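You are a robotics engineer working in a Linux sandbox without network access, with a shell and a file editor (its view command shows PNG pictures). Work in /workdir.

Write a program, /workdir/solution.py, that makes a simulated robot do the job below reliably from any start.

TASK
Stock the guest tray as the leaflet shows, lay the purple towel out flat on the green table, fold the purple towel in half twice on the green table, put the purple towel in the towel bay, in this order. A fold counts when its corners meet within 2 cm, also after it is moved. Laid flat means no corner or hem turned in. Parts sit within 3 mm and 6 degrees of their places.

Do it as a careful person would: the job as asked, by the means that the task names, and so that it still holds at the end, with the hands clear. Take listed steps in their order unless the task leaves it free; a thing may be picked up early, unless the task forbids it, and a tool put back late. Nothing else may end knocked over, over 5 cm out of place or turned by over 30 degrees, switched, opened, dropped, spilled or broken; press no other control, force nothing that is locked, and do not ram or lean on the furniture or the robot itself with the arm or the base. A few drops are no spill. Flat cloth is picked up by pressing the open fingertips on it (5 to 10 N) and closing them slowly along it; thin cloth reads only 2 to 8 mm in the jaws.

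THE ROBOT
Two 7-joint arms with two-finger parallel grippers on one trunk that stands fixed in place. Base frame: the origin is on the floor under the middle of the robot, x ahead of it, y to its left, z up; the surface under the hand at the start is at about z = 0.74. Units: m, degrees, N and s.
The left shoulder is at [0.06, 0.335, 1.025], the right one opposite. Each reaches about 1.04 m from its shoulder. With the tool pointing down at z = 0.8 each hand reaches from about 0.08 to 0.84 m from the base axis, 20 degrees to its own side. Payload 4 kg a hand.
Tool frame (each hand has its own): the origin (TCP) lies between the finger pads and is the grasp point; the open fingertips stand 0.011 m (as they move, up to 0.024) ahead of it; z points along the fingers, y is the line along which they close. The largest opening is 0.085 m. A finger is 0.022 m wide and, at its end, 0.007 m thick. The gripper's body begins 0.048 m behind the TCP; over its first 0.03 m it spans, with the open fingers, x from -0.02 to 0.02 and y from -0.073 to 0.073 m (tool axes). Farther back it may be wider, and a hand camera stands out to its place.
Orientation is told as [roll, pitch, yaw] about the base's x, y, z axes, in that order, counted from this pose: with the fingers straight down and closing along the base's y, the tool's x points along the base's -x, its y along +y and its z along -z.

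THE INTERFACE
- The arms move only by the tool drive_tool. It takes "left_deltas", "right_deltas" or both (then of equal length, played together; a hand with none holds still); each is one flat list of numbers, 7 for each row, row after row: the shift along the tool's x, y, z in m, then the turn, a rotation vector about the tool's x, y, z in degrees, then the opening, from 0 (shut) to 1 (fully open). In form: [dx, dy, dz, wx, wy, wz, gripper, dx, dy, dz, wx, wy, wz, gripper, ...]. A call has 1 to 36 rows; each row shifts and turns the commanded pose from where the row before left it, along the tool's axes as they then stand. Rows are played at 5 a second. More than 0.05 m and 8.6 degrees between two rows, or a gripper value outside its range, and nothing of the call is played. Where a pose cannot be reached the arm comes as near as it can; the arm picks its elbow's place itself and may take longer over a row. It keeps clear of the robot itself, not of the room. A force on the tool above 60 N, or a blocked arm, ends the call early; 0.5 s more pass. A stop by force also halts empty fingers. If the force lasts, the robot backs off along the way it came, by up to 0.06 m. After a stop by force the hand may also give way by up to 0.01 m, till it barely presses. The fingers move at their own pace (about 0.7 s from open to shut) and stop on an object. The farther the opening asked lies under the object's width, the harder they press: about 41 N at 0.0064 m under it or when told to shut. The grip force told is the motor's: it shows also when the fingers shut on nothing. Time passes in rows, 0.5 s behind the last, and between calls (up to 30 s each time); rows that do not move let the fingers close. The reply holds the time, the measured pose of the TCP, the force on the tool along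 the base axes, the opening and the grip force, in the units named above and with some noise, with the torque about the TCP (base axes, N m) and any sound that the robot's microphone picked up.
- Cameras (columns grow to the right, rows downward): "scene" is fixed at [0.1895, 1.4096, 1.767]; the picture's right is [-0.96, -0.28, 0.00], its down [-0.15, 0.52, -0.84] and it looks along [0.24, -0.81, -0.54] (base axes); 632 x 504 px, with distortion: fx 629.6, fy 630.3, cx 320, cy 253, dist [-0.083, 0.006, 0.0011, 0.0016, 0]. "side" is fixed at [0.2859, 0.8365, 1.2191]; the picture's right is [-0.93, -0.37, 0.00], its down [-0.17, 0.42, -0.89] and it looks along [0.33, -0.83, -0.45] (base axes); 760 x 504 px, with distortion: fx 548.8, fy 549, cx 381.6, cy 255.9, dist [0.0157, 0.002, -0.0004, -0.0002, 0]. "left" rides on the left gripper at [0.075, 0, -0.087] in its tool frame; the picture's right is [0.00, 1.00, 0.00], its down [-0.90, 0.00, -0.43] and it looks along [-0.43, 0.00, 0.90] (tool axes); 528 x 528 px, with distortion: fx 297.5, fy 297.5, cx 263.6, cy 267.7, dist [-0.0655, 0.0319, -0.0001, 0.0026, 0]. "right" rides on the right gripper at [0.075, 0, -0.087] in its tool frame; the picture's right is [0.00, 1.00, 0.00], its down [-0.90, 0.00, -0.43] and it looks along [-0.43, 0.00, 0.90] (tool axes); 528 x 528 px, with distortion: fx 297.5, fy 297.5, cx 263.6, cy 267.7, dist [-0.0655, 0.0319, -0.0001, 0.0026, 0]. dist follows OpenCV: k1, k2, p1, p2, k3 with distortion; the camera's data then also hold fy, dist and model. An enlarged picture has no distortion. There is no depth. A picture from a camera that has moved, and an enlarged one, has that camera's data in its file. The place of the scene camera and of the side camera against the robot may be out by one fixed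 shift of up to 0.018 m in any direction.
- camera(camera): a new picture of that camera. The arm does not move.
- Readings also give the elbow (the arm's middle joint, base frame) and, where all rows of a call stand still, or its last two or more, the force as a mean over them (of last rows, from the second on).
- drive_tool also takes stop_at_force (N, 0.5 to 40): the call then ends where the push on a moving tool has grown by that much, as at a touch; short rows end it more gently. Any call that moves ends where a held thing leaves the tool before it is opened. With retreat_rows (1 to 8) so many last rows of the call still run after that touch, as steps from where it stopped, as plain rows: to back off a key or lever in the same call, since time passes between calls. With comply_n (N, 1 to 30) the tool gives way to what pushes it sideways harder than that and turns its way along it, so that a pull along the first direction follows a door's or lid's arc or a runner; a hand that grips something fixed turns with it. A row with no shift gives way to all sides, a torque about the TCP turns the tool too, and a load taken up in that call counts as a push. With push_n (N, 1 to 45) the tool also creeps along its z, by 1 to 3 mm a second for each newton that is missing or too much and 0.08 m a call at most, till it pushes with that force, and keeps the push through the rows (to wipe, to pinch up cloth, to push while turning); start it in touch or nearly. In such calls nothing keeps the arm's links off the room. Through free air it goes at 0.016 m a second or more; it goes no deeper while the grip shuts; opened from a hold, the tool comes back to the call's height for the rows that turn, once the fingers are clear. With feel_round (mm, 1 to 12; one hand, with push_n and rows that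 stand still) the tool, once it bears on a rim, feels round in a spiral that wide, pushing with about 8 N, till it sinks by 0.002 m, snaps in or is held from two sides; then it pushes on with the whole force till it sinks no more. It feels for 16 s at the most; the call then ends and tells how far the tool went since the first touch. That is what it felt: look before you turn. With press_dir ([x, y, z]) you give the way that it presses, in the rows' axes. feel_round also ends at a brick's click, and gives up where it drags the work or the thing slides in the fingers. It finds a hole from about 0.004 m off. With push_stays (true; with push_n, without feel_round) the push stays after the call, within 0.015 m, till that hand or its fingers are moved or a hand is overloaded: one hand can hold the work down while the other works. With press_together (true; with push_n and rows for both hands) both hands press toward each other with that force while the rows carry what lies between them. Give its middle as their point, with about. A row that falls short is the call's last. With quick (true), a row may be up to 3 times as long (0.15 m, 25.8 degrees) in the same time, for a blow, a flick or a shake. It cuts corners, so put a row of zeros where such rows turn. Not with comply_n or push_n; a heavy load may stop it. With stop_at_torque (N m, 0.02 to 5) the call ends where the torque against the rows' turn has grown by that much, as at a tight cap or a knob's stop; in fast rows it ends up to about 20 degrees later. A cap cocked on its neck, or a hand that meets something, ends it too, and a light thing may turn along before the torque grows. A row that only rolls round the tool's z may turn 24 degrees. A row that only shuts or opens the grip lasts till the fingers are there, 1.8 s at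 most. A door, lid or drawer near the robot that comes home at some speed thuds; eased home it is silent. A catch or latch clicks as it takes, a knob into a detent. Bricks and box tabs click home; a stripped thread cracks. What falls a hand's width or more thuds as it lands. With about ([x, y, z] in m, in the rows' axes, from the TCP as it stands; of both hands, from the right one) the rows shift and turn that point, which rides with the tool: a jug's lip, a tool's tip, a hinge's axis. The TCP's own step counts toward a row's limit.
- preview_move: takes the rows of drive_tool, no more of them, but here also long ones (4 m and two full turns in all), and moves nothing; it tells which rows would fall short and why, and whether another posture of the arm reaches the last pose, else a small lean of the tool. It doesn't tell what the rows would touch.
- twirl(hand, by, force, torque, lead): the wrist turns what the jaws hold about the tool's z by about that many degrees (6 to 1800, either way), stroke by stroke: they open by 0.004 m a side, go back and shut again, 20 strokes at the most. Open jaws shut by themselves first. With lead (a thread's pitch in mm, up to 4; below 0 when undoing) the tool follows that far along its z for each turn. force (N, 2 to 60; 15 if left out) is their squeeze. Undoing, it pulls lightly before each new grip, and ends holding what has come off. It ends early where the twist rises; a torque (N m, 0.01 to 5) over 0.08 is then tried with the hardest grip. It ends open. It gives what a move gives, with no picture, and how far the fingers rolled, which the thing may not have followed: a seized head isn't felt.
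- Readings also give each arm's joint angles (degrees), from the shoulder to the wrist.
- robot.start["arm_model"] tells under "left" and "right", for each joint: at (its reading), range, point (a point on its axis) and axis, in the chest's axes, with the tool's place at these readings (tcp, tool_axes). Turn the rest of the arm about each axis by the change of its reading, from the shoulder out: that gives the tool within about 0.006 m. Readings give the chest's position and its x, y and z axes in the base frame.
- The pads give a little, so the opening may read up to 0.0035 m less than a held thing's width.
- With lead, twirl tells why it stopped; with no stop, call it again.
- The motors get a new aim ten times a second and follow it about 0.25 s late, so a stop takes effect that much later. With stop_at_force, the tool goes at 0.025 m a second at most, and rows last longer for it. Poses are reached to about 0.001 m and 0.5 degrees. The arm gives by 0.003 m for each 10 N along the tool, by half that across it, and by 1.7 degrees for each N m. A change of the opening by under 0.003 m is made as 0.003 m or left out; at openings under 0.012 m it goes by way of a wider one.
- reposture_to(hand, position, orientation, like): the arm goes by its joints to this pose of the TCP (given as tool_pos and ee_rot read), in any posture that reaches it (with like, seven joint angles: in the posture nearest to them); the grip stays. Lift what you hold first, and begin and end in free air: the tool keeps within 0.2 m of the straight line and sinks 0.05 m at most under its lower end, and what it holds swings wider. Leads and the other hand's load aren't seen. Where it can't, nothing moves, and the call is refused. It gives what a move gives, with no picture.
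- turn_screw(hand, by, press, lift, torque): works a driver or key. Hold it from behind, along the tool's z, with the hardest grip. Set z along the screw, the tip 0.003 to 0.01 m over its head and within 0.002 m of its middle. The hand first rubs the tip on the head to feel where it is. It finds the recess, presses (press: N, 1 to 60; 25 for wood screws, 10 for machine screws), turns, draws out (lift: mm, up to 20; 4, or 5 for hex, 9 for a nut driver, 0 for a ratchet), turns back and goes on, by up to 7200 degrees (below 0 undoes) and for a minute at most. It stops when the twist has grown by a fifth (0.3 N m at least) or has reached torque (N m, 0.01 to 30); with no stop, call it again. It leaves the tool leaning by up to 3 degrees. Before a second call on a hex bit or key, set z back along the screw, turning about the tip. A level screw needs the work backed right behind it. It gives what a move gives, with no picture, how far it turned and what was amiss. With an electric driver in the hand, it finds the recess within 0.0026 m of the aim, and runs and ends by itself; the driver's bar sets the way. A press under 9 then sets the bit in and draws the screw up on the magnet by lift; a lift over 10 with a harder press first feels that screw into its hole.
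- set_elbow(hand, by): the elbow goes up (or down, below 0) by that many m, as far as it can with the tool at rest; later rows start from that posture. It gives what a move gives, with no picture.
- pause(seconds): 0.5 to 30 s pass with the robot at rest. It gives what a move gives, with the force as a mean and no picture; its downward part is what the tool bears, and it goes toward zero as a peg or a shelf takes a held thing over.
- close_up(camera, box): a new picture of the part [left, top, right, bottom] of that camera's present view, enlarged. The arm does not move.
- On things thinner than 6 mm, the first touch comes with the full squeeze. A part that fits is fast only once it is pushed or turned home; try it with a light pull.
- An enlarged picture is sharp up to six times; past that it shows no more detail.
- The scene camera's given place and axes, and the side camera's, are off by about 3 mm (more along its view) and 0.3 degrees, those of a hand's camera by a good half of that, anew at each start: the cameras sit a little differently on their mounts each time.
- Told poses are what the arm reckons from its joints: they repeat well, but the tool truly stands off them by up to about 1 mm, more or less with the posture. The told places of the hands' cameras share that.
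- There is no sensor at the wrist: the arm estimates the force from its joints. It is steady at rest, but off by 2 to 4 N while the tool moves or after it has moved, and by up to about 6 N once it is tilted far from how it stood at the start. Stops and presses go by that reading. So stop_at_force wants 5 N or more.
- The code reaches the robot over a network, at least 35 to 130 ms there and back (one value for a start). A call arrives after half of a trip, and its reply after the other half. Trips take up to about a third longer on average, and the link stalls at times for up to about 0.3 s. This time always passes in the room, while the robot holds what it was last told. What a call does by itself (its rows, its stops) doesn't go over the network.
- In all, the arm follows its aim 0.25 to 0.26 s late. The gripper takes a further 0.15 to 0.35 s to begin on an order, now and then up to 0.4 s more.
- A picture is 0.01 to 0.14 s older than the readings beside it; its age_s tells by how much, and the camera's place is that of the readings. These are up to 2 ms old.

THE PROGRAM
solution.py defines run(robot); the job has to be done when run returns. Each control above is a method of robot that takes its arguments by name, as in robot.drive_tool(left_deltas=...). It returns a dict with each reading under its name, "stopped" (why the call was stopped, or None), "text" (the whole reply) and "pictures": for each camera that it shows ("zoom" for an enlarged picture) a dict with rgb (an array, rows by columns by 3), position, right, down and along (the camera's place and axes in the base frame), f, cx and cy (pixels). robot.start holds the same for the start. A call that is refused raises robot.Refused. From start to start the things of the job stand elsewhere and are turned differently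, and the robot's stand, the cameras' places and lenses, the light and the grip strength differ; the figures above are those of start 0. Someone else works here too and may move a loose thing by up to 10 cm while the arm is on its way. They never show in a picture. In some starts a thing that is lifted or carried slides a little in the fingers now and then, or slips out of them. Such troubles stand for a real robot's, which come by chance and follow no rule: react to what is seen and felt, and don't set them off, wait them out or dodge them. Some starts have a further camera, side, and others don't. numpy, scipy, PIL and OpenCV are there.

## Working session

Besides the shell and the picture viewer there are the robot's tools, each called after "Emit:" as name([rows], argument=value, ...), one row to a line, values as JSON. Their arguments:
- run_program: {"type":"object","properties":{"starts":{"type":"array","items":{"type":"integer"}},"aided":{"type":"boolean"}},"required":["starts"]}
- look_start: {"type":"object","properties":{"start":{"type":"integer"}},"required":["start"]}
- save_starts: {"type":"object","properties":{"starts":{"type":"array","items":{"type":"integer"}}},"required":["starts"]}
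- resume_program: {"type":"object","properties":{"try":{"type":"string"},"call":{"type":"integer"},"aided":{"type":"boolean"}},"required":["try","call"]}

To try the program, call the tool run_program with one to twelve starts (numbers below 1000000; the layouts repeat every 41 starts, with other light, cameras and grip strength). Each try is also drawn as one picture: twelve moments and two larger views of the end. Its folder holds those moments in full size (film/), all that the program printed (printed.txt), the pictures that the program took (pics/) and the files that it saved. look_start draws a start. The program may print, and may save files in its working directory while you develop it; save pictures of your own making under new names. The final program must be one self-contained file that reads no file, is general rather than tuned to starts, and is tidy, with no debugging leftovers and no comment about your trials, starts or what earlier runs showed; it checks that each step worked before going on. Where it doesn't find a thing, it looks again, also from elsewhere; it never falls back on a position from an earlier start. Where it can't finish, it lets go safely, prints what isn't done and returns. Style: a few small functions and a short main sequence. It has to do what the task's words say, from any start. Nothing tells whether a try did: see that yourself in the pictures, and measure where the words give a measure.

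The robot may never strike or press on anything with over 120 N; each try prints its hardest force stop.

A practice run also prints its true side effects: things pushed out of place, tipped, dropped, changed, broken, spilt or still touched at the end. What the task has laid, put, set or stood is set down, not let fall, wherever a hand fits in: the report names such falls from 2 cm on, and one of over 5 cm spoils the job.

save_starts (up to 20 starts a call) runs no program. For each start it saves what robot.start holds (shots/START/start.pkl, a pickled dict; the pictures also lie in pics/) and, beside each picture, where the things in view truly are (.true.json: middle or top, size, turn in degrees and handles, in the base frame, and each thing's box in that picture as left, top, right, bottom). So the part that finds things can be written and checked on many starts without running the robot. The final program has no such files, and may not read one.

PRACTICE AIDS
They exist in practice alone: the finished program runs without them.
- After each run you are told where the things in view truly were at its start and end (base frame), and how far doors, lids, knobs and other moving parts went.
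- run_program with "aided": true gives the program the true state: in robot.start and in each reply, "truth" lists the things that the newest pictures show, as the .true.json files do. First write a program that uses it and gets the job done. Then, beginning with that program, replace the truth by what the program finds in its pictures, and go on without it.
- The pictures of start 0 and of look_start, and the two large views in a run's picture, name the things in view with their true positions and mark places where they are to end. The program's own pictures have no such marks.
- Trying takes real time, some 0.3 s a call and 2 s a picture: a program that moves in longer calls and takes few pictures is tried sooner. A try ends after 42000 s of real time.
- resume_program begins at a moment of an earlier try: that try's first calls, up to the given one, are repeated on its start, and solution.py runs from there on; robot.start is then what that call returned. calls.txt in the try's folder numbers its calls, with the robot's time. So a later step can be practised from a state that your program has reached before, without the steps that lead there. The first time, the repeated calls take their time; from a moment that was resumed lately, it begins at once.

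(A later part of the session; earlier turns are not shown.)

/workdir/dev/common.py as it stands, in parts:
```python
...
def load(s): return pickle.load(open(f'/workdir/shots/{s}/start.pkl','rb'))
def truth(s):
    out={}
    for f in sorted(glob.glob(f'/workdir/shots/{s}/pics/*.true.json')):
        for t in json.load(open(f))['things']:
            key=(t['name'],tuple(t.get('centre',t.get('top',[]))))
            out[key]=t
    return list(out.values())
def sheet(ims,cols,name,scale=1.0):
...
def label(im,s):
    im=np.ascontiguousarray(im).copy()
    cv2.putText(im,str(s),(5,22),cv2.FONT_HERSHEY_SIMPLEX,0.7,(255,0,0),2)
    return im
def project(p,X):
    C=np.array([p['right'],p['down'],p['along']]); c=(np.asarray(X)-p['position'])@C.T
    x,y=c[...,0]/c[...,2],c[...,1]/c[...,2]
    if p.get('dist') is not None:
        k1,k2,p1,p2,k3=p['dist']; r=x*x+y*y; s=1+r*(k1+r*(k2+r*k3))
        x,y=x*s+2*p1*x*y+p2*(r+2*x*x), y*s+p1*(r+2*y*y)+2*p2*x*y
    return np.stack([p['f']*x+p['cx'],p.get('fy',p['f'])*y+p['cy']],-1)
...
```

View /workdir/view/a.png

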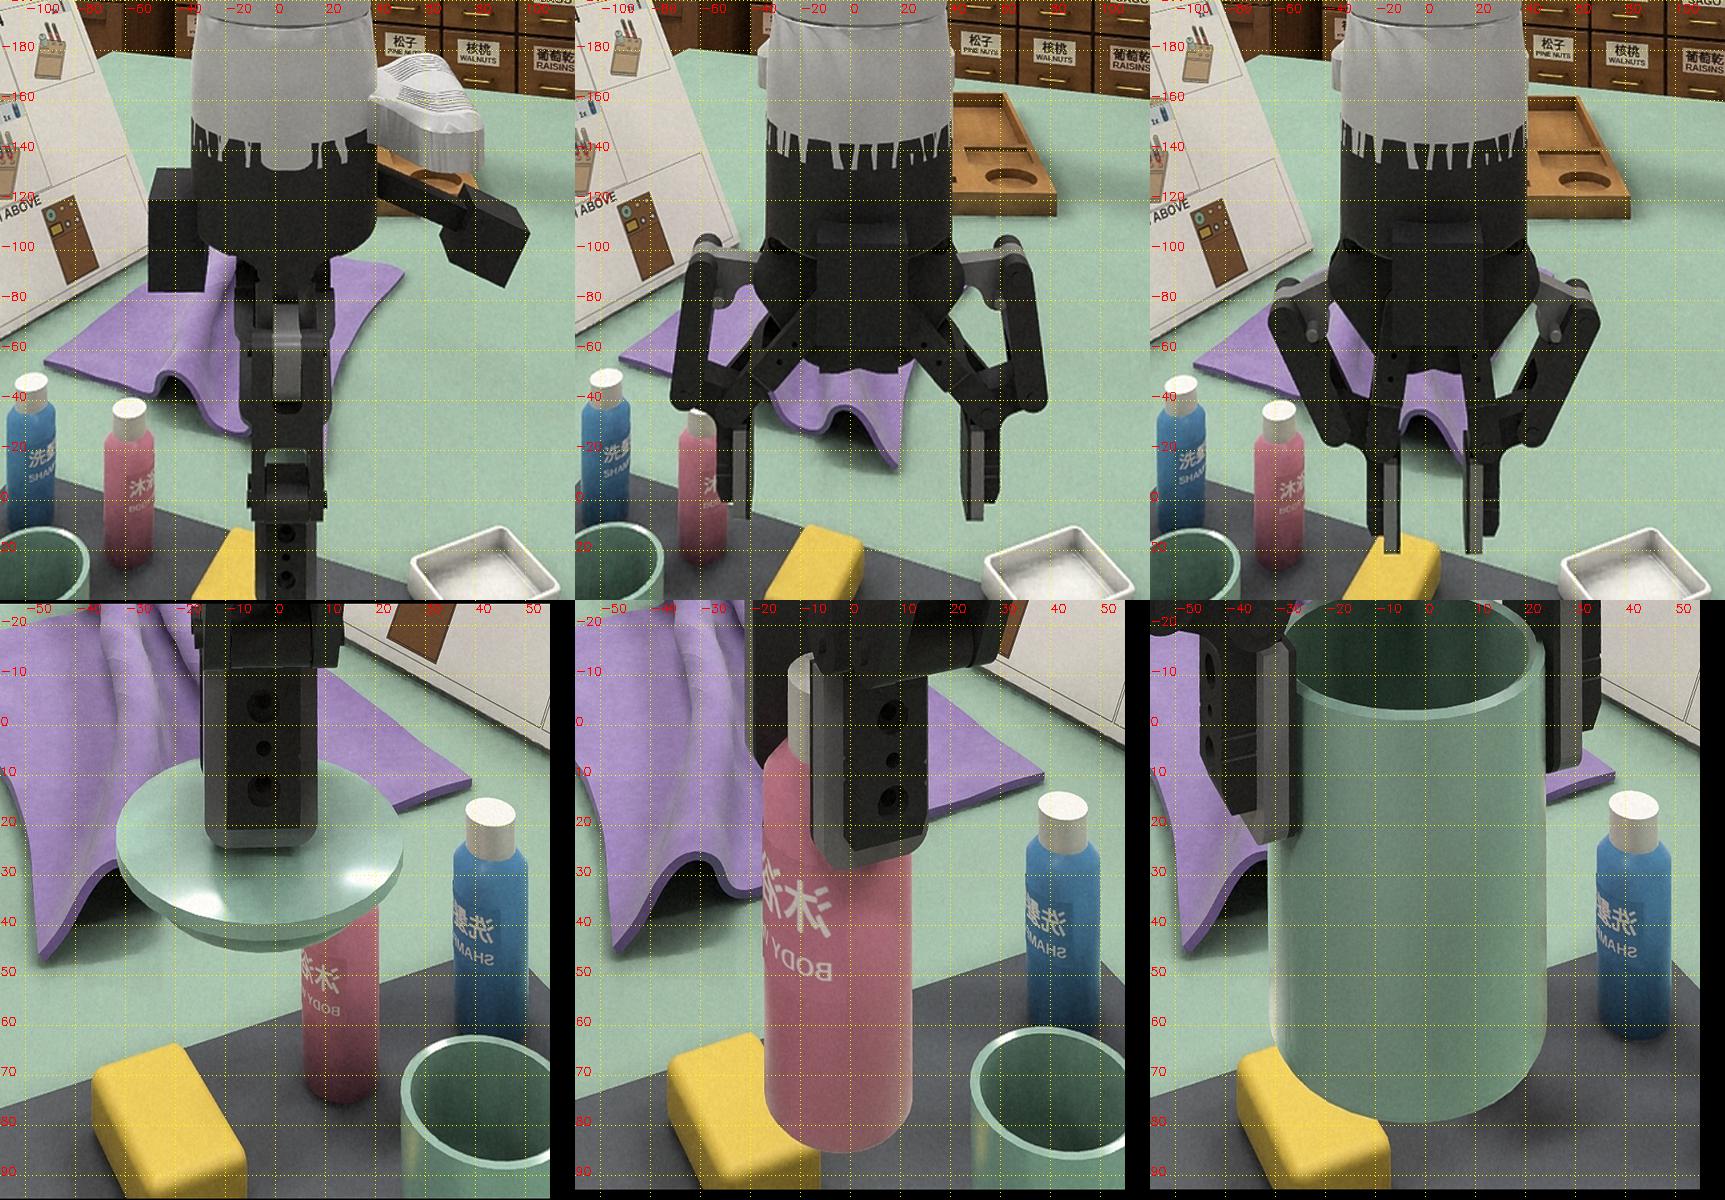

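```bash
cd /workdir
cd dev; cat > col.py <<'E'
from common import *
import matplotlib
E
python3 -c "import matplotlib; print(matplotlib.__version__)"; cat > col.py <<'E'
from common import *
def table_col(rgb):
    h=cv2.cvtColor(rgb,cv2.COLOR_RGB2HSV_FULL).astype(float); H=h[...,0]*360/256
    m=(H>75)&(H<185)&(h[...,1]>20)&(h[...,2]>70)
    return np.median(rgb[m],0)
S={}
for s in range(52):
    d=load(s)
    for cam in('left','right'):
        p=d['pictures'][cam]; tc=table_col(p['rgb']); S.setdefault('table raw',[]).append(tc)
        im=cv2.GaussianBlur(p['rgb'].astype(np.float32),(0,0),1)/tc.astype(np.float32)*np.float32([.6,.75,.66])
        hsv=cv2.cvtColor(im,cv2.COLOR_RGB2HSV)
        for t in truth(s):
            if 'centre' not in t: continue
            c=np.array(t['centre']); n=t['name']; a=np.radians(t.get('yaw',0)); ex=np.array([np.cos(a),np.sin(a),0]); ey=np.array([-np.sin(a),np.cos(a),0])
            if 'cup' in n and 'lid' not in n: c[2]+=0.037
            if 'lid' in n: c[0]-=0.016
            if 'board' in n: c=c+ey*0+ex*-0.005; c[2]=.747
            if 'box' in n: c[2]+=0.08
            if 'bottle' in n: c[2]-=0.02
            uv=project(p,c); u,v=np.round(uv).astype(int)
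            if 5<u<522 and 5<v<305 and hsv[v,u,2]>0.05: S.setdefault(n,[]).append(hsv[v,u])
np.set_printoptions(precision=2,suppress=True)
for n,v in S.items():
    v=np.array(v); print(n,len(v),*np.percentile(v,[0,10,50,90,100],axis=0).T)
print([(load(s)['pictures']['left']['f'],load(s)['pictures']['left']['rgb'].shape[0]) for s in range(12)])
sheet([label(load(s)['pictures']['left']['rgb'],s) for s in (1,3,7,11,13,20,26,30,34,38,39,14)],4,'../view/a.png',0.75)
E
python3 col.py
```

```text
table raw 104 [119.  144.3 169.5 188.  213. ] [141.  166.3 194.5 216.7 233. ] [123.  144.3 169.  196.5 216. ]
green rinsing cup 40 [143.   145.33 148.74 152.11 153.43] [0.29 0.31 0.33 0.35 0.37] [0.17 0.19 0.22 0.27 0.31]
green cup lid 49 [125.67 152.1  155.39 167.08 178.69] [0.06 0.1  0.19 0.22 0.22] [0.68 0.72 0.81 0.97 1.05]
shampoo bottle 26 [181.66 192.73 201.5  204.15 207.09] [0.14 0.19 0.4  0.54 0.57] [0.46 0.47 0.54 0.61 0.7 ]
body wash bottle 46 [  0.13   3.93 348.53 357.01 359.83] [0.03 0.16 0.24 0.32 0.35] [0.49 0.53 0.58 0.67 0.96]
white soap dish 43 [114.67 127.75 151.55 180.5  198.05] [0.04 0.05 0.07 0.1  0.13] [0.83 0.86 0.91 0.96 0.99]
yellow soap bar 51 [50.77 52.04 54.51 64.11 70.21] [0.42 0.44 0.55 0.58 0.61] [0.79 0.81 0.84 0.88 0.94]
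purple towel 91 [250.64 253.05 256.29 258.83 262.03] [0.19 0.22 0.26 0.32 0.35] [0.39 0.45 0.6  0.71 0.82]
grey parts board 48 [174.92 180.42 184.   191.26 195.03] [0.08 0.09 0.1  0.11 0.12] [0.28 0.32 0.38 0.41 0.43]
guest tray 36 [32.81 34.03 34.95 35.65 36.48] [0.39 0.44 0.49 0.52 0.54] [0.59 0.62 0.66 0.7  0.71]
toothbrush box 6 [49.86 50.28 51.66 66.87 68.57] [0.2  0.2  0.24 0.26 0.27] [0.74 0.75 0.77 0.83 0.85]
dried plum tin 1 [144.11 144.11 144.11 144.11 144.11] [0.2 0.2 0.2 0.2 0.2] [0.74 0.74 0.74 0.74 0.74]
[(297.5, 528), (297.5, 528), (297.5, 528), (297.5, 528), (297.5, 528), (297.5, 528), (297.5, 528), (297.5, 528), (297.5, 528), (297.5, 528), (297.5, 528), (297.5, 528)]Traceback (most recent call last):
  File "<string>", line 1, in <module>
    import matplotlib; print(matplotlib.__version__)
    ^^^^^^^^^^^^^^^^^
ModuleNotFoundError: No module named 'matplotlib'
```

View /workdir/view/a.png

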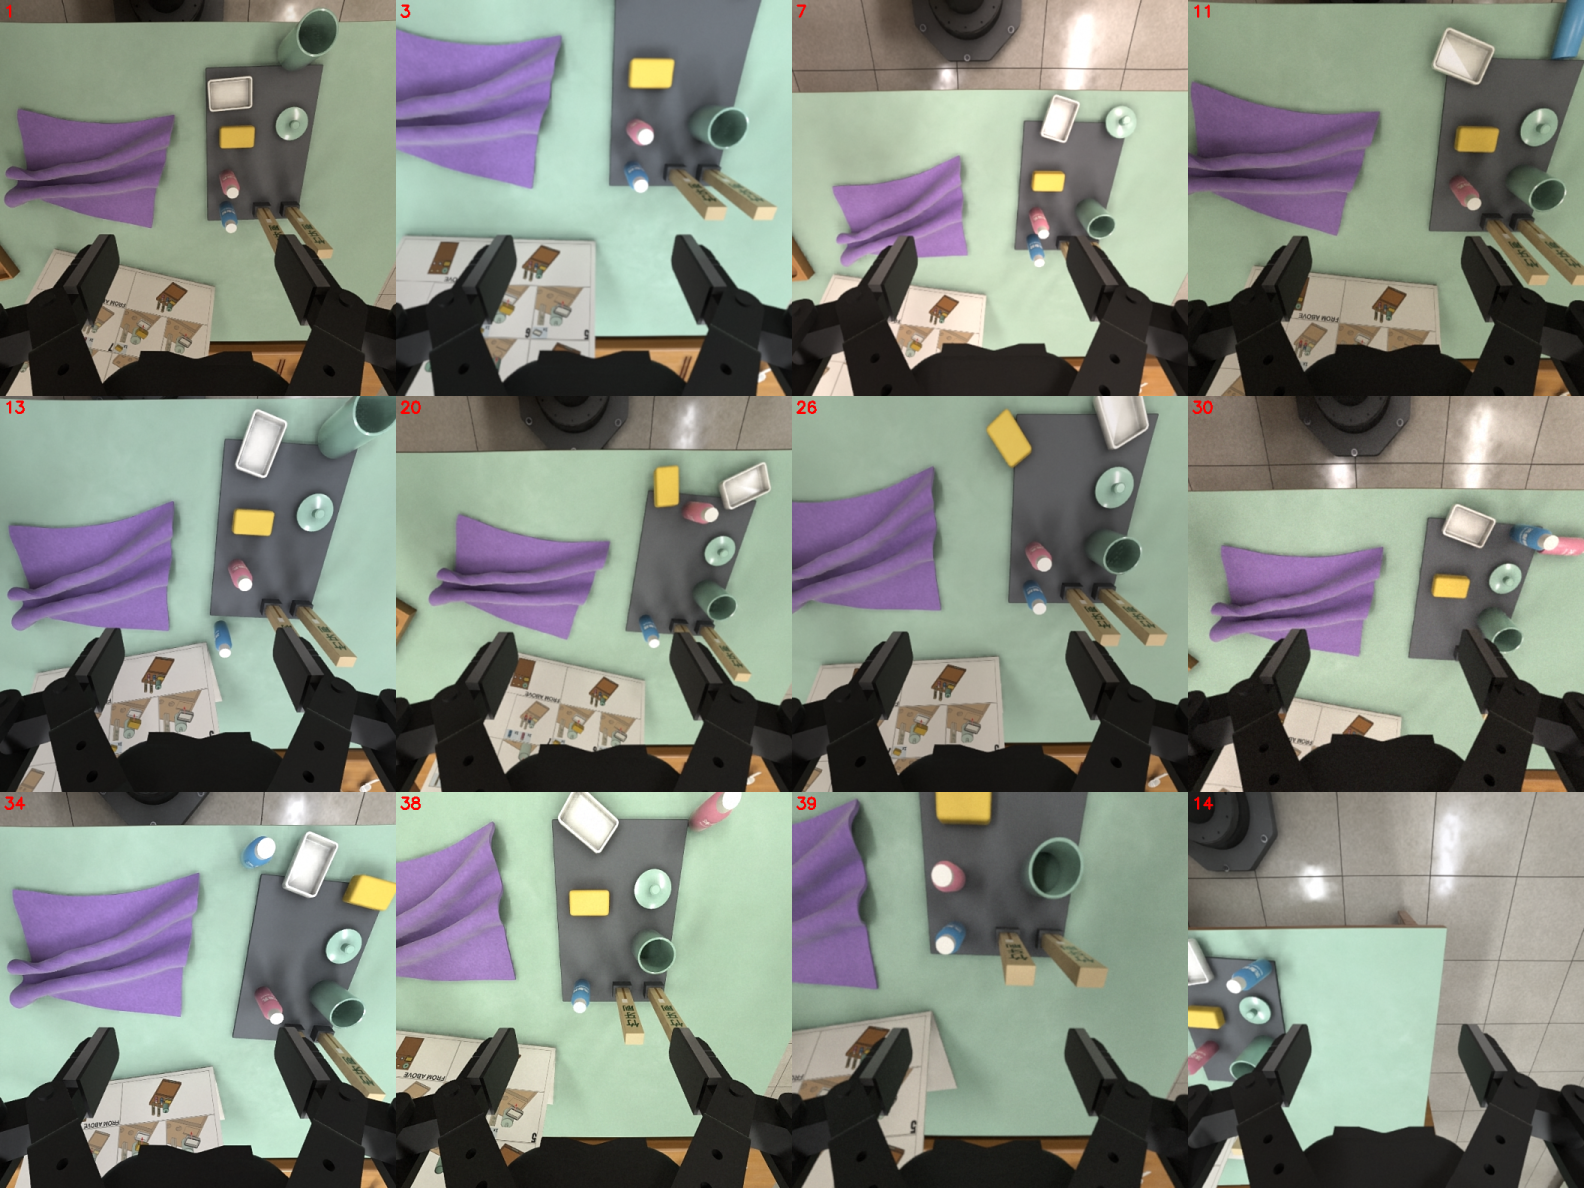

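```bash
cd /workdir; ls; ls dev runs; cat dev/common.py; cat dev/exp_base.py
```

```text
dev
pics
runs
shots
solution.py
start0
view
dev:
col.py
common.py
e1.py
e2.py
e3.py
e4.py
e5.py
e6.py
e7.py
e8.py
exp_base.py
last.py

runs:
004_start0
005_start0
006_start0
007_start0
008_start0
009_start0
010_start0
011_start0
012_start0
import pickle, json, glob, os, numpy as np, cv2
def load(s): return pickle.load(open(f'/workdir/shots/{s}/start.pkl','rb'))
def truth(s):
    out={}
    for f in sorted(glob.glob(f'/workdir/shots/{s}/pics/*.true.json')):
        for t in json.load(open(f))['things']:
            key=(t['name'],tuple(t.get('centre',t.get('top',[]))))
            out[key]=t
    return list(out.values())
def sheet(ims,cols,name,scale=1.0):
    h=max(i.shape[0] for i in ims); w=max(i.shape[1] for i in ims)
    rows=(len(ims)+cols-1)//cols
    S=np.zeros((rows*h,cols*w,3),np.uint8)
    for k,i in enumerate(ims):
        if i.ndim==2: i=np.dstack([i]*3)
        S[k//cols*h:k//cols*h+i.shape[0],k%cols*w:k%cols*w+i.shape[1]]=i
    if scale!=1: S=cv2.resize(S,None,fx=scale,fy=scale,interpolation=cv2.INTER_AREA)
    cv2.imwrite(name,S[:,:,::-1])
def label(im,s):
    im=np.ascontiguousarray(im).copy()
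    cv2.putText(im,str(s),(5,22),cv2.FONT_HERSHEY_SIMPLEX,0.7,(255,0,0),2)
    return im
def project(p,X):
    C=np.array([p['right'],p['down'],p['along']]); c=(np.asarray(X)-p['position'])@C.T
    x,y=c[...,0]/c[...,2],c[...,1]/c[...,2]
    if p.get('dist') is not None:
        k1,k2,p1,p2,k3=p['dist']; r=x*x+y*y; s=1+r*(k1+r*(k2+r*k3))
        x,y=x*s+2*p1*x*y+p2*(r+2*x*x), y*s+p1*(r+2*y*y)+2*p2*x*y
    return np.stack([p['f']*x+p['cx'],p.get('fy',p['f'])*y+p['cy']],-1)
def rect(p,o,ex,ey,xs,ys):
    U,V=np.meshgrid(xs,ys); X=np.asarray(o)+U[...,None]*np.asarray(ex)+V[...,None]*np.asarray(ey)
    uv=project(p,X).astype(np.float32)
    return cv2.remap(p['rgb'],uv[...,0],uv[...,1],cv2.INTER_CUBIC)
def grid(im,xs,ys,step):
    im=np.ascontiguousarray(im)
    for g in np.arange(np.ceil(min(xs)/step),max(xs)/step)*step:
        x=int(np.argmin(abs(xs-g))); im[::4,x]=(255,255,0); cv2.putText(im,'%d'%round(g*1000),(x,12),0,0.4,(255,0,0),1)
    for g in np.arange(np.ceil(min(ys)/step),max(ys)/step)*step:
        y=int(np.argmin(abs(ys-g))); im[y,::4]=(255,255,0); cv2.putText(im,'%d'%round(g*1000),(0,y),0,0.4,(255,0,0),1)
    return im
import time, pickle
import numpy as np, cv2
from scipy.spatial.transform import Rotation as Rot
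R0=np.diag([-1.,1,-1])
def rpy(r=0,p=0,y=0): return Rot.from_euler('xyz',[r,p,y],degrees=True).as_matrix()@R0
class Bot:
    def __init__(s,robot):
        s.r=robot; s.last=robot.start; s.grip={h:min(1,robot.start[h+'_width']/0.085) for h in('left','right')}
    def call(s,name,**k):
        t=time.time(); r=getattr(s.r,name)(**k)
        if 'clock' in r: s.last=r
        s.dt=time.time()-t
        return r
    def pose(s,h): return np.array(s.last[h+'_tool_pos']), rpy(*s.last[h+'_ee_rot'])
    def rows(s,h,way,step=0.04,ang=8):
        p,R=s.pose(h); out=[]; g=s.grip[h]
        for w in way:
            q,Q=np.array(w[0],float),w[1]; g2=w[2] if len(w)>2 and w[2] is not None else g
            rv=Rot.from_matrix(R.T@Q).as_rotvec()
            n=w[3] if len(w)>3 else int(max(1,np.ceil(np.linalg.norm(q-p)/step),np.ceil(np.degrees(np.linalg.norm(rv))/ang)))
            d=(q-p)/n
            for i in range(n):
                out.append([*(R.T@d),*np.degrees(rv/n),g+(g2-g)*(i+1)/n]); R=R@Rot.from_rotvec(rv/n).as_matrix()
            p=q; g=g2
        s.grip[h]=g
        return out
    def go(s,left=None,right=None,step=0.04,ang=8,**k):
        rows={h:s.rows(h,w,step,ang) for h,w in(('left',left),('right',right)) if w}
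        n=max(len(v) for v in rows.values())
        for h,v in rows.items(): v+=[[0]*6+[v[-1][6]]]*(n-len(v))
        for i in range(0,n,36):
            r=s.call('drive_tool',**{h+'_deltas':[float(np.clip(x,0,1)) if j==6 else float(x) for row in v[i:i+36] for j,x in enumerate(row)] for h,v in rows.items()},**k)
            if r['stopped']: print('stopped',r['stopped']); break
        return r
    def show(s,h,tag=''):
        l=s.last; print(tag,h,'t',l['clock'],'real %.1f'%s.dt,l[h+'_tool_pos'],l[h+'_ee_rot'],'F',l[h+'_force'],'w',l[h+'_width'],'gf',l[h+'_grip_force'],'q',l[h+'_joint angles'])
    def shot(s,cam,box=None):
        r=s.call('camera',camera=cam) if box is None else s.call('close_up',camera=cam,box=[int(b) for b in box])
        return r['pictures']['zoom' if box is not None else cam]
def zoom_at(b,cam,X,r):
    p=b.r.start['pictures'][cam] if not hasattr(b,'cams') else b.cams[cam]
    C=np.array([p['right'],p['down'],p['along']]); c=C@(np.array(X)-p['position'])
    u,v=p['f']*c[0]/c[2]+p['cx'],p['f']*c[1]/c[2]+p['cy']; h=p['f']*r/c[2]; H,W=p['rgb'].shape[:2]
    return b.shot(cam,[max(0,u-h*1.5),max(0,v-h),min(W,u+h*1.5),min(H,v+h)])
def towel(b,tag=''):
    t=[t for t in b.last.get('truth',[]) if t['name']=='purple towel']
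    if not t:
        r=b.call('camera',camera='side'); t=[t for t in r['truth'] if t['name']=='purple towel']
    t=t[0]; print(tag,'towel',{k:v for k,v in t.items() if k not in('name','corners')})
    return np.array(t['own_corners'])
def both(b,tag=''):
    l=b.last
    print(tag,'t',l['clock'],'real %.1f'%b.dt,*[f"{h[0]}:{l[h+'_tool_pos']} F{l[h+'_force']} w{l[h+'_width']}" for h in('left','right')])
def pinch(b,hs,n=8,push=7):
    k={}
    for h in hs:
        g=b.grip[h]; k[h+'_deltas']=[x for i in range(n+4) for x in [0,0,0,0,0,0,float(np.clip(g*(1-(i-2)/n),0,g))]]; b.grip[h]=0
    return b.call('drive_tool',push_n=push,**k)
def pinch2(b,hs,n=10,push=7,pre=4):
    k={}
    for h in hs:
        g=b.grip[h]; k[h+'_deltas']=[x for i in range(n+pre+3) for x in [0.0002*(-1)**i,0,0,0,0,0,float(np.clip(g*(1-(i+1-pre)/n),0,g))]]; b.grip[h]=0
    return b.call('drive_tool',push_n=push,**k)
def getcams(b):
    b.cams={'side':b.shot('side')}
V=np.array; Z=V([0,0,1.]); X=V([1.,0,0]); Y=V([0,1.,0])
def flat(p): return V([p[0],p[1],0.])
def hemframe(out,tilt,camside):
    "tool frame closing along out; the outer finger is lower by tilt"
    y=out*camside; z=-Z; x=np.cross(y,z); R=np.array([x,y,z]).T
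    return Rot.from_rotvec(np.cross(Z,out)*np.radians(tilt)).as_matrix()@R
def pinch3(b,h,out,n=8,push=7,pre=2,keep=1.0):
    g=b.grip[h]; p,R=b.pose(h); d=R.T@(-out*g*0.085/2/n*keep); d[2]=0
    rows=[[0,0,0,0,0,0,g]]*pre+[[*d,0,0,0,g*(1-(i+1)/n)] for i in range(n)]+[[0]*7]*2
    b.grip[h]=0
    return b.call('drive_tool',push_n=push,**{h+'_deltas':[float(x) for r in rows for x in r]})
def arc(p,e,R,z0,z1,hh=0.10,n=16): return [(p+(e-p)*(1-np.cos(t))/2+Z*(z0+(z1-z0)*t/np.pi+hh*np.sin(t)),R) for t in np.linspace(0,np.pi,n+1)[1:]]
```

```bash
cd /workdir; python3 - <<'E'
import json,glob,collections
c=collections.defaultdict(list)
for s in range(52):
    names=set()
    for f in glob.glob(f'shots/{s}/pics/*.true.json'):
        d=json.load(open(f))
        L=d if isinstance(d,list) else d.get('things',d)
        for t in L: names.add(t['name'])
    for n in names: c[n].append(s)
for n,v in c.items(): print(n,len(v),v if len(v)<30 else '')
E
cat shots/0/pics/000_left.true.json | head -c 3500
```

```text
green rinsing cup 52 
shampoo bottle 52 
green cup lid 52 
white soap dish 52 
leaflet 15 [0, 3, 6, 8, 11, 13, 19, 28, 29, 32, 38, 39, 43, 45, 49]
towel bay 52 
guest tray 52 
yellow soap bar 52 
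toothbrush box 52 
purple towel 52 
green table 52 
grey parts board 49 
body wash bottle 52 
dried plum tin 1 [31]
{"time_s": 0.0, "things": [{"name": "guest tray", "centre": [0.596, -0.404, 0.753], "size": [0.21, 0.35, 0.026], "yaw": 20.0, "tilt": 0, "foot_top_z": [0.74, 0.766], "box": [-3, 260, 8, 281]}, {"name": "green rinsing cup", "centre": [0.565, 0.404, 0.784], "size": [0.056, 0.056, 0.075], "yaw": -92.0, "tilt": 0, "foot_top_z": [0.747, 0.822], "box": [406, 211, 484, 274]}, {"name": "green cup lid", "centre": [0.408, 0.394, 0.761], "size": [0.057, 0.057, 0.028], "yaw": 3.0, "tilt": 0, "foot_top_z": [0.747, 0.775], "box": [426, 67, 482, 127]}, {"name": "shampoo bottle", "centre": [0.641, 0.286, 0.79], "size": [0.029, 0.029, 0.086], "yaw": -92.0, "tilt": 0, "foot_top_z": [0.747, 0.833], "box": [324, 271, 358, 321]}, {"name": "body wash bottle", "centre": [0.571, 0.289, 0.79], "size": [0.029, 0.029, 0.086], "yaw": -92.0, "tilt": 0, "foot_top_z": [0.747, 0.833], "box": [330, 224, 370, 269]}, {"name": "white soap dish", "centre": [0.366, 0.254, 0.755], "size": [0.074, 0.05, 0.018], "yaw": 50.0, "tilt": 8, "foot_top_z": [0.74, 0.77], "box": [291, 1, 373, 96]}, {"name": "yellow soap bar", "centre": [0.492, 0.306, 0.759], "size": [0.062, 0.038, 0.024], "yaw": -92.0, "tilt": 0, "foot_top_z": [0.747, 0.771], "box": [338, 157, 397, 193]}, {"name": "toothbrush box", "centre": [0.651, 0.421, 0.827], "size": [0.024, 0.018, 0.16], "yaw": -92.0, "tilt": 0, "foot_top_z": [0.747, 0.907], "box": [420, 286, 516, 371]}, {"name": "toothbrush box", "centre": [0.649, 0.361, 0.827], "size": [0.024, 0.018, 0.16], "yaw": -92.0, "tilt": 0, "foot_top_z": [0.747, 0.907], "box": [379, 285, 457, 370]}, {"name": "purple towel", "centre": [0.604, 0.005, 0.754], "corners": [[0.489, -0.117, 0.743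], [0.687, -0.168, 0.758], [0.731, 0.129, 0.743], [0.484, 0.175, 0.744]], "top_z": 0.783, "own_corners": [[0.731, 0.129, 0.743], [0.484, 0.175, 0.744], [0.489, -0.117, 0.743], [0.687, -0.168, 0.758]], "lies_open": 0.62, "box": [18, 165, 258, 329]}, {"name": "green table", "top": [0.72, 0.0, 0.74], "size": [1.44, 0.8], "yaw": -90.0}, {"name": "towel bay", "top": [0.619, -0.47, 0.745], "size": [0.194, 0.194], "yaw": 20.0}, {"name": "grey parts board", "centre": [0.529, 0.35, 0.753], "size": [0.2, 0.3, 0.027], "yaw": -92.0, "tilt": 0, "foot_top_z": [0.74, 0.767], "box": [304, 65, 510, 303]}, {"name": "leaflet", "centre": [0.874, 0.087, 0.873], "size": [0.42, 0.193, 0.265], "yaw": -105.0, "tilt": 0, "foot_top_z": [0.74, 1.005], "box": [-7, 324, 340, 539]}]}
```

View /workdir/start0/pics/000_side.png

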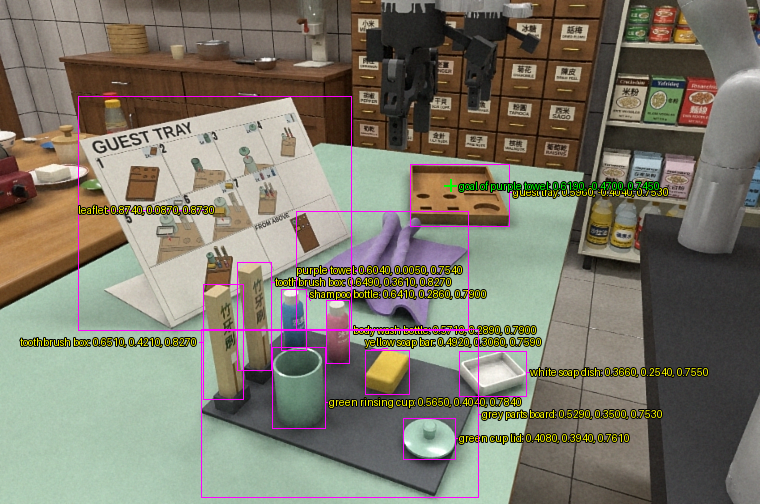

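```bash
cd /workdir; python3 - <<'E'
import sys; sys.path.insert(0,'dev')
from common import *
for t in truth(31):
    if 'tin' in t['name']: print(t)
s=load(31)
sheet([s['pictures'][c]['rgb'] for c in s['pictures']],2,'view/a.png')
print('idx tray(x,y,yaw) board(x,y,yaw) towel leaflet table')
for s in range(41):
    T={}
    for t in truth(s): T.setdefault(t['name'],t)
    def f(n):
        if n not in T: return '-'
        t=T[n]; c=t.get('centre',t.get('top')); return '%.2f %.2f %4d'%(c[0],c[1],t.get('yaw',0))
    print(s,'|',f('guest tray'),'|',f('grey parts board'),'|',f('purple towel'),'|',f('leaflet'),'|',f('green table'))
E
```

```text
{'name': 'dried plum tin', 'centre': [0.463, -0.14, 0.561], 'size': [0.055, 0.055, 0.038], 'yaw': -90.0, 'tilt': 0, 'foot_top_z': [0.542, 0.58], 'box': [308, 396, 337, 427]}
idx tray(x,y,yaw) board(x,y,yaw) towel leaflet table
0 | 0.60 -0.40   20 | 0.53 0.35  -92 | 0.60 0.01    0 | 0.87 0.09 -105 | 0.72 0.00  -90
1 | 0.64 -0.49  103 | 0.47 0.24  -88 | 0.51 -0.10    0 | - | 0.67 -0.10  -90
2 | 0.52 -0.49  -97 | 0.46 0.19  -93 | 0.53 -0.15    0 | - | 0.67 -0.15  -90
3 | 0.57 -0.55 -109 | 0.47 0.20  -90 | 0.49 -0.16    0 | 0.84 -0.14  -91 | 0.67 -0.15  -90
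4 | 0.62 -0.45  -69 | 0.53 0.28  -90 | 0.60 -0.06    0 | - | 0.72 -0.05  -90
5 | 0.64 -0.52   14 | 0.53 0.30  -94 | 0.58 -0.08    0 | - | 0.72 -0.05  -90
6 | 0.56 -0.45  -89 | 0.48 0.22  -92 | 0.50 -0.07    0 | 0.82 -0.09  -87 | 0.67 -0.10  -90
7 | 0.64 -0.51  -83 | 0.57 0.26  -91 | 0.63 -0.11    0 | - | 0.77 -0.10  -90
8 | 0.62 -0.45  -64 | 0.51 0.30  -84 | 0.61 -0.02    0 | 0.85 0.06 -105 | 0.72 -0.05  -90
9 | 0.66 -0.55  -48 | 0.57 0.24  -87 | 0.60 -0.12    0 | - | 0.77 -0.10  -90
10 | 0.73 -0.59   29 | 0.56 0.17  -89 | 0.65 -0.12    0 | - | 0.77 -0.15  -90
11 | 0.51 -0.52  -51 | 0.47 0.26  -91 | 0.49 -0.13    0 | 0.84 -0.03  -98 | 0.67 -0.10  -90
12 | 0.67 -0.57  -46 | 0.55 0.24  -99 | 0.60 -0.08    0 | - | 0.77 -0.10  -90
13 | 0.69 -0.43   78 | 0.51 0.33  -93 | 0.58 -0.00    0 | 0.87 0.03  -77 | 0.72 0.00  -90
14 | 0.66 -0.42   -7 | 0.56 0.38  -94 | 0.63 0.08    0 | - | 0.77 0.05  -90
15 | 0.74 -0.58   39 | - | 0.58 -0.12    0 | - | 0.77 -0.10  -90
16 | 0.56 -0.31   77 | 0.52 0.40  -90 | 0.62 0.09    0 | - | 0.72 0.05  -90
17 | 0.62 -0.49  -85 | 0.57 0.21  -89 | 0.59 -0.15    0 | - | 0.77 -0.15  -90
18 | 0.66 -0.37  -19 | 0.58 0.38  -95 | 0.59 0.07    0 | - | 0.77 0.05  -90
19 | 0.53 -0.40  -90 | 0.53 0.26 -100 | 0.53 -0.05    0 | 0.86 -0.12  -84 | 0.72 -0.05  -90
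20 | 0.58 -0.53  -41 | 0.53 0.27  -94 | 0.55 -0.07    0 | - | 0.72 -0.10  -90
21 | 0.66 -0.43  -40 | 0.57 0.35  -94 | 0.63 0.03    0 | - | 0.77 0.00  -90
22 | 0.55 -0.54  -63 | 0.47 0.25  -95 | 0.51 -0.10    0 | - | 0.67 -0.10  -90
23 | 0.60 -0.35  -34 | 0.56 0.38 -101 | 0.58 0.07    0 | - | 0.77 0.05  -90
24 | 0.67 -0.32  -96 | 0.62 0.33  -88 | 0.63 0.01    0 | - | 0.82 0.00  -90
25 | 0.48 -0.55  -26 | 0.45 0.17  -94 | 0.53 -0.12    0 | - | 0.67 -0.15  -90
26 | 0.50 -0.53  -32 | 0.42 0.26  -90 | 0.47 -0.12    0 | - | 0.62 -0.10  -90
27 | 0.47 -0.39 -104 | 0.42 0.30  -90 | 0.46 -0.05    0 | - | 0.62 -0.05  -90
28 | 0.51 -0.39  -89 | 0.48 0.32  -91 | 0.56 -0.06    0 | 0.87 -0.16  -92 | 0.67 -0.05  -90
29 | 0.46 -0.35   20 | 0.46 0.37  -80 | 0.49 0.05    0 | 0.81 -0.01 -106 | 0.67 0.05  -90
30 | 0.64 -0.50  -55 | 0.56 0.29  -94 | 0.57 -0.05    0 | - | 0.77 -0.05  -90
31 | 0.59 -0.37    8 | - | 0.62 0.09    0 | - | 0.77 0.05  -90
32 | 0.49 -0.42   20 | 0.46 0.36  -99 | 0.49 -0.02    0 | 0.82 -0.07  -84 | 0.67 0.00  -90
33 | 0.62 -0.58  -22 | 0.56 0.19  -87 | 0.59 -0.14    0 | - | 0.77 -0.15  -90
34 | 0.71 -0.47  -21 | 0.58 0.36  -95 | 0.55 0.01    0 | - | 0.77 0.00  -90
35 | 0.74 -0.46  106 | 0.56 0.30  -87 | 0.57 -0.04    0 | - | 0.77 -0.05  -90
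36 | 0.67 -0.58  -52 | 0.58 0.21  -93 | 0.63 -0.10    0 | - | 0.77 -0.10  -90
37 | 0.59 -0.46   -8 | 0.53 0.35  -99 | 0.53 -0.01    0 | - | 0.72 0.00  -90
38 | 0.48 -0.40  -85 | 0.47 0.27  -90 | 0.47 -0.06    0 | 0.81 -0.07  -97 | 0.67 -0.05  -90
39 | 0.63 -0.36   89 | 0.42 0.35  -92 | 0.51 0.01    0 | 0.80 0.04  -80 | 0.62 0.00  -90
40 | 0.73 -0.44  105 | 0.57 0.27  -92 | 0.63 -0.01    0 | - | 0.77 -0.05  -90
```

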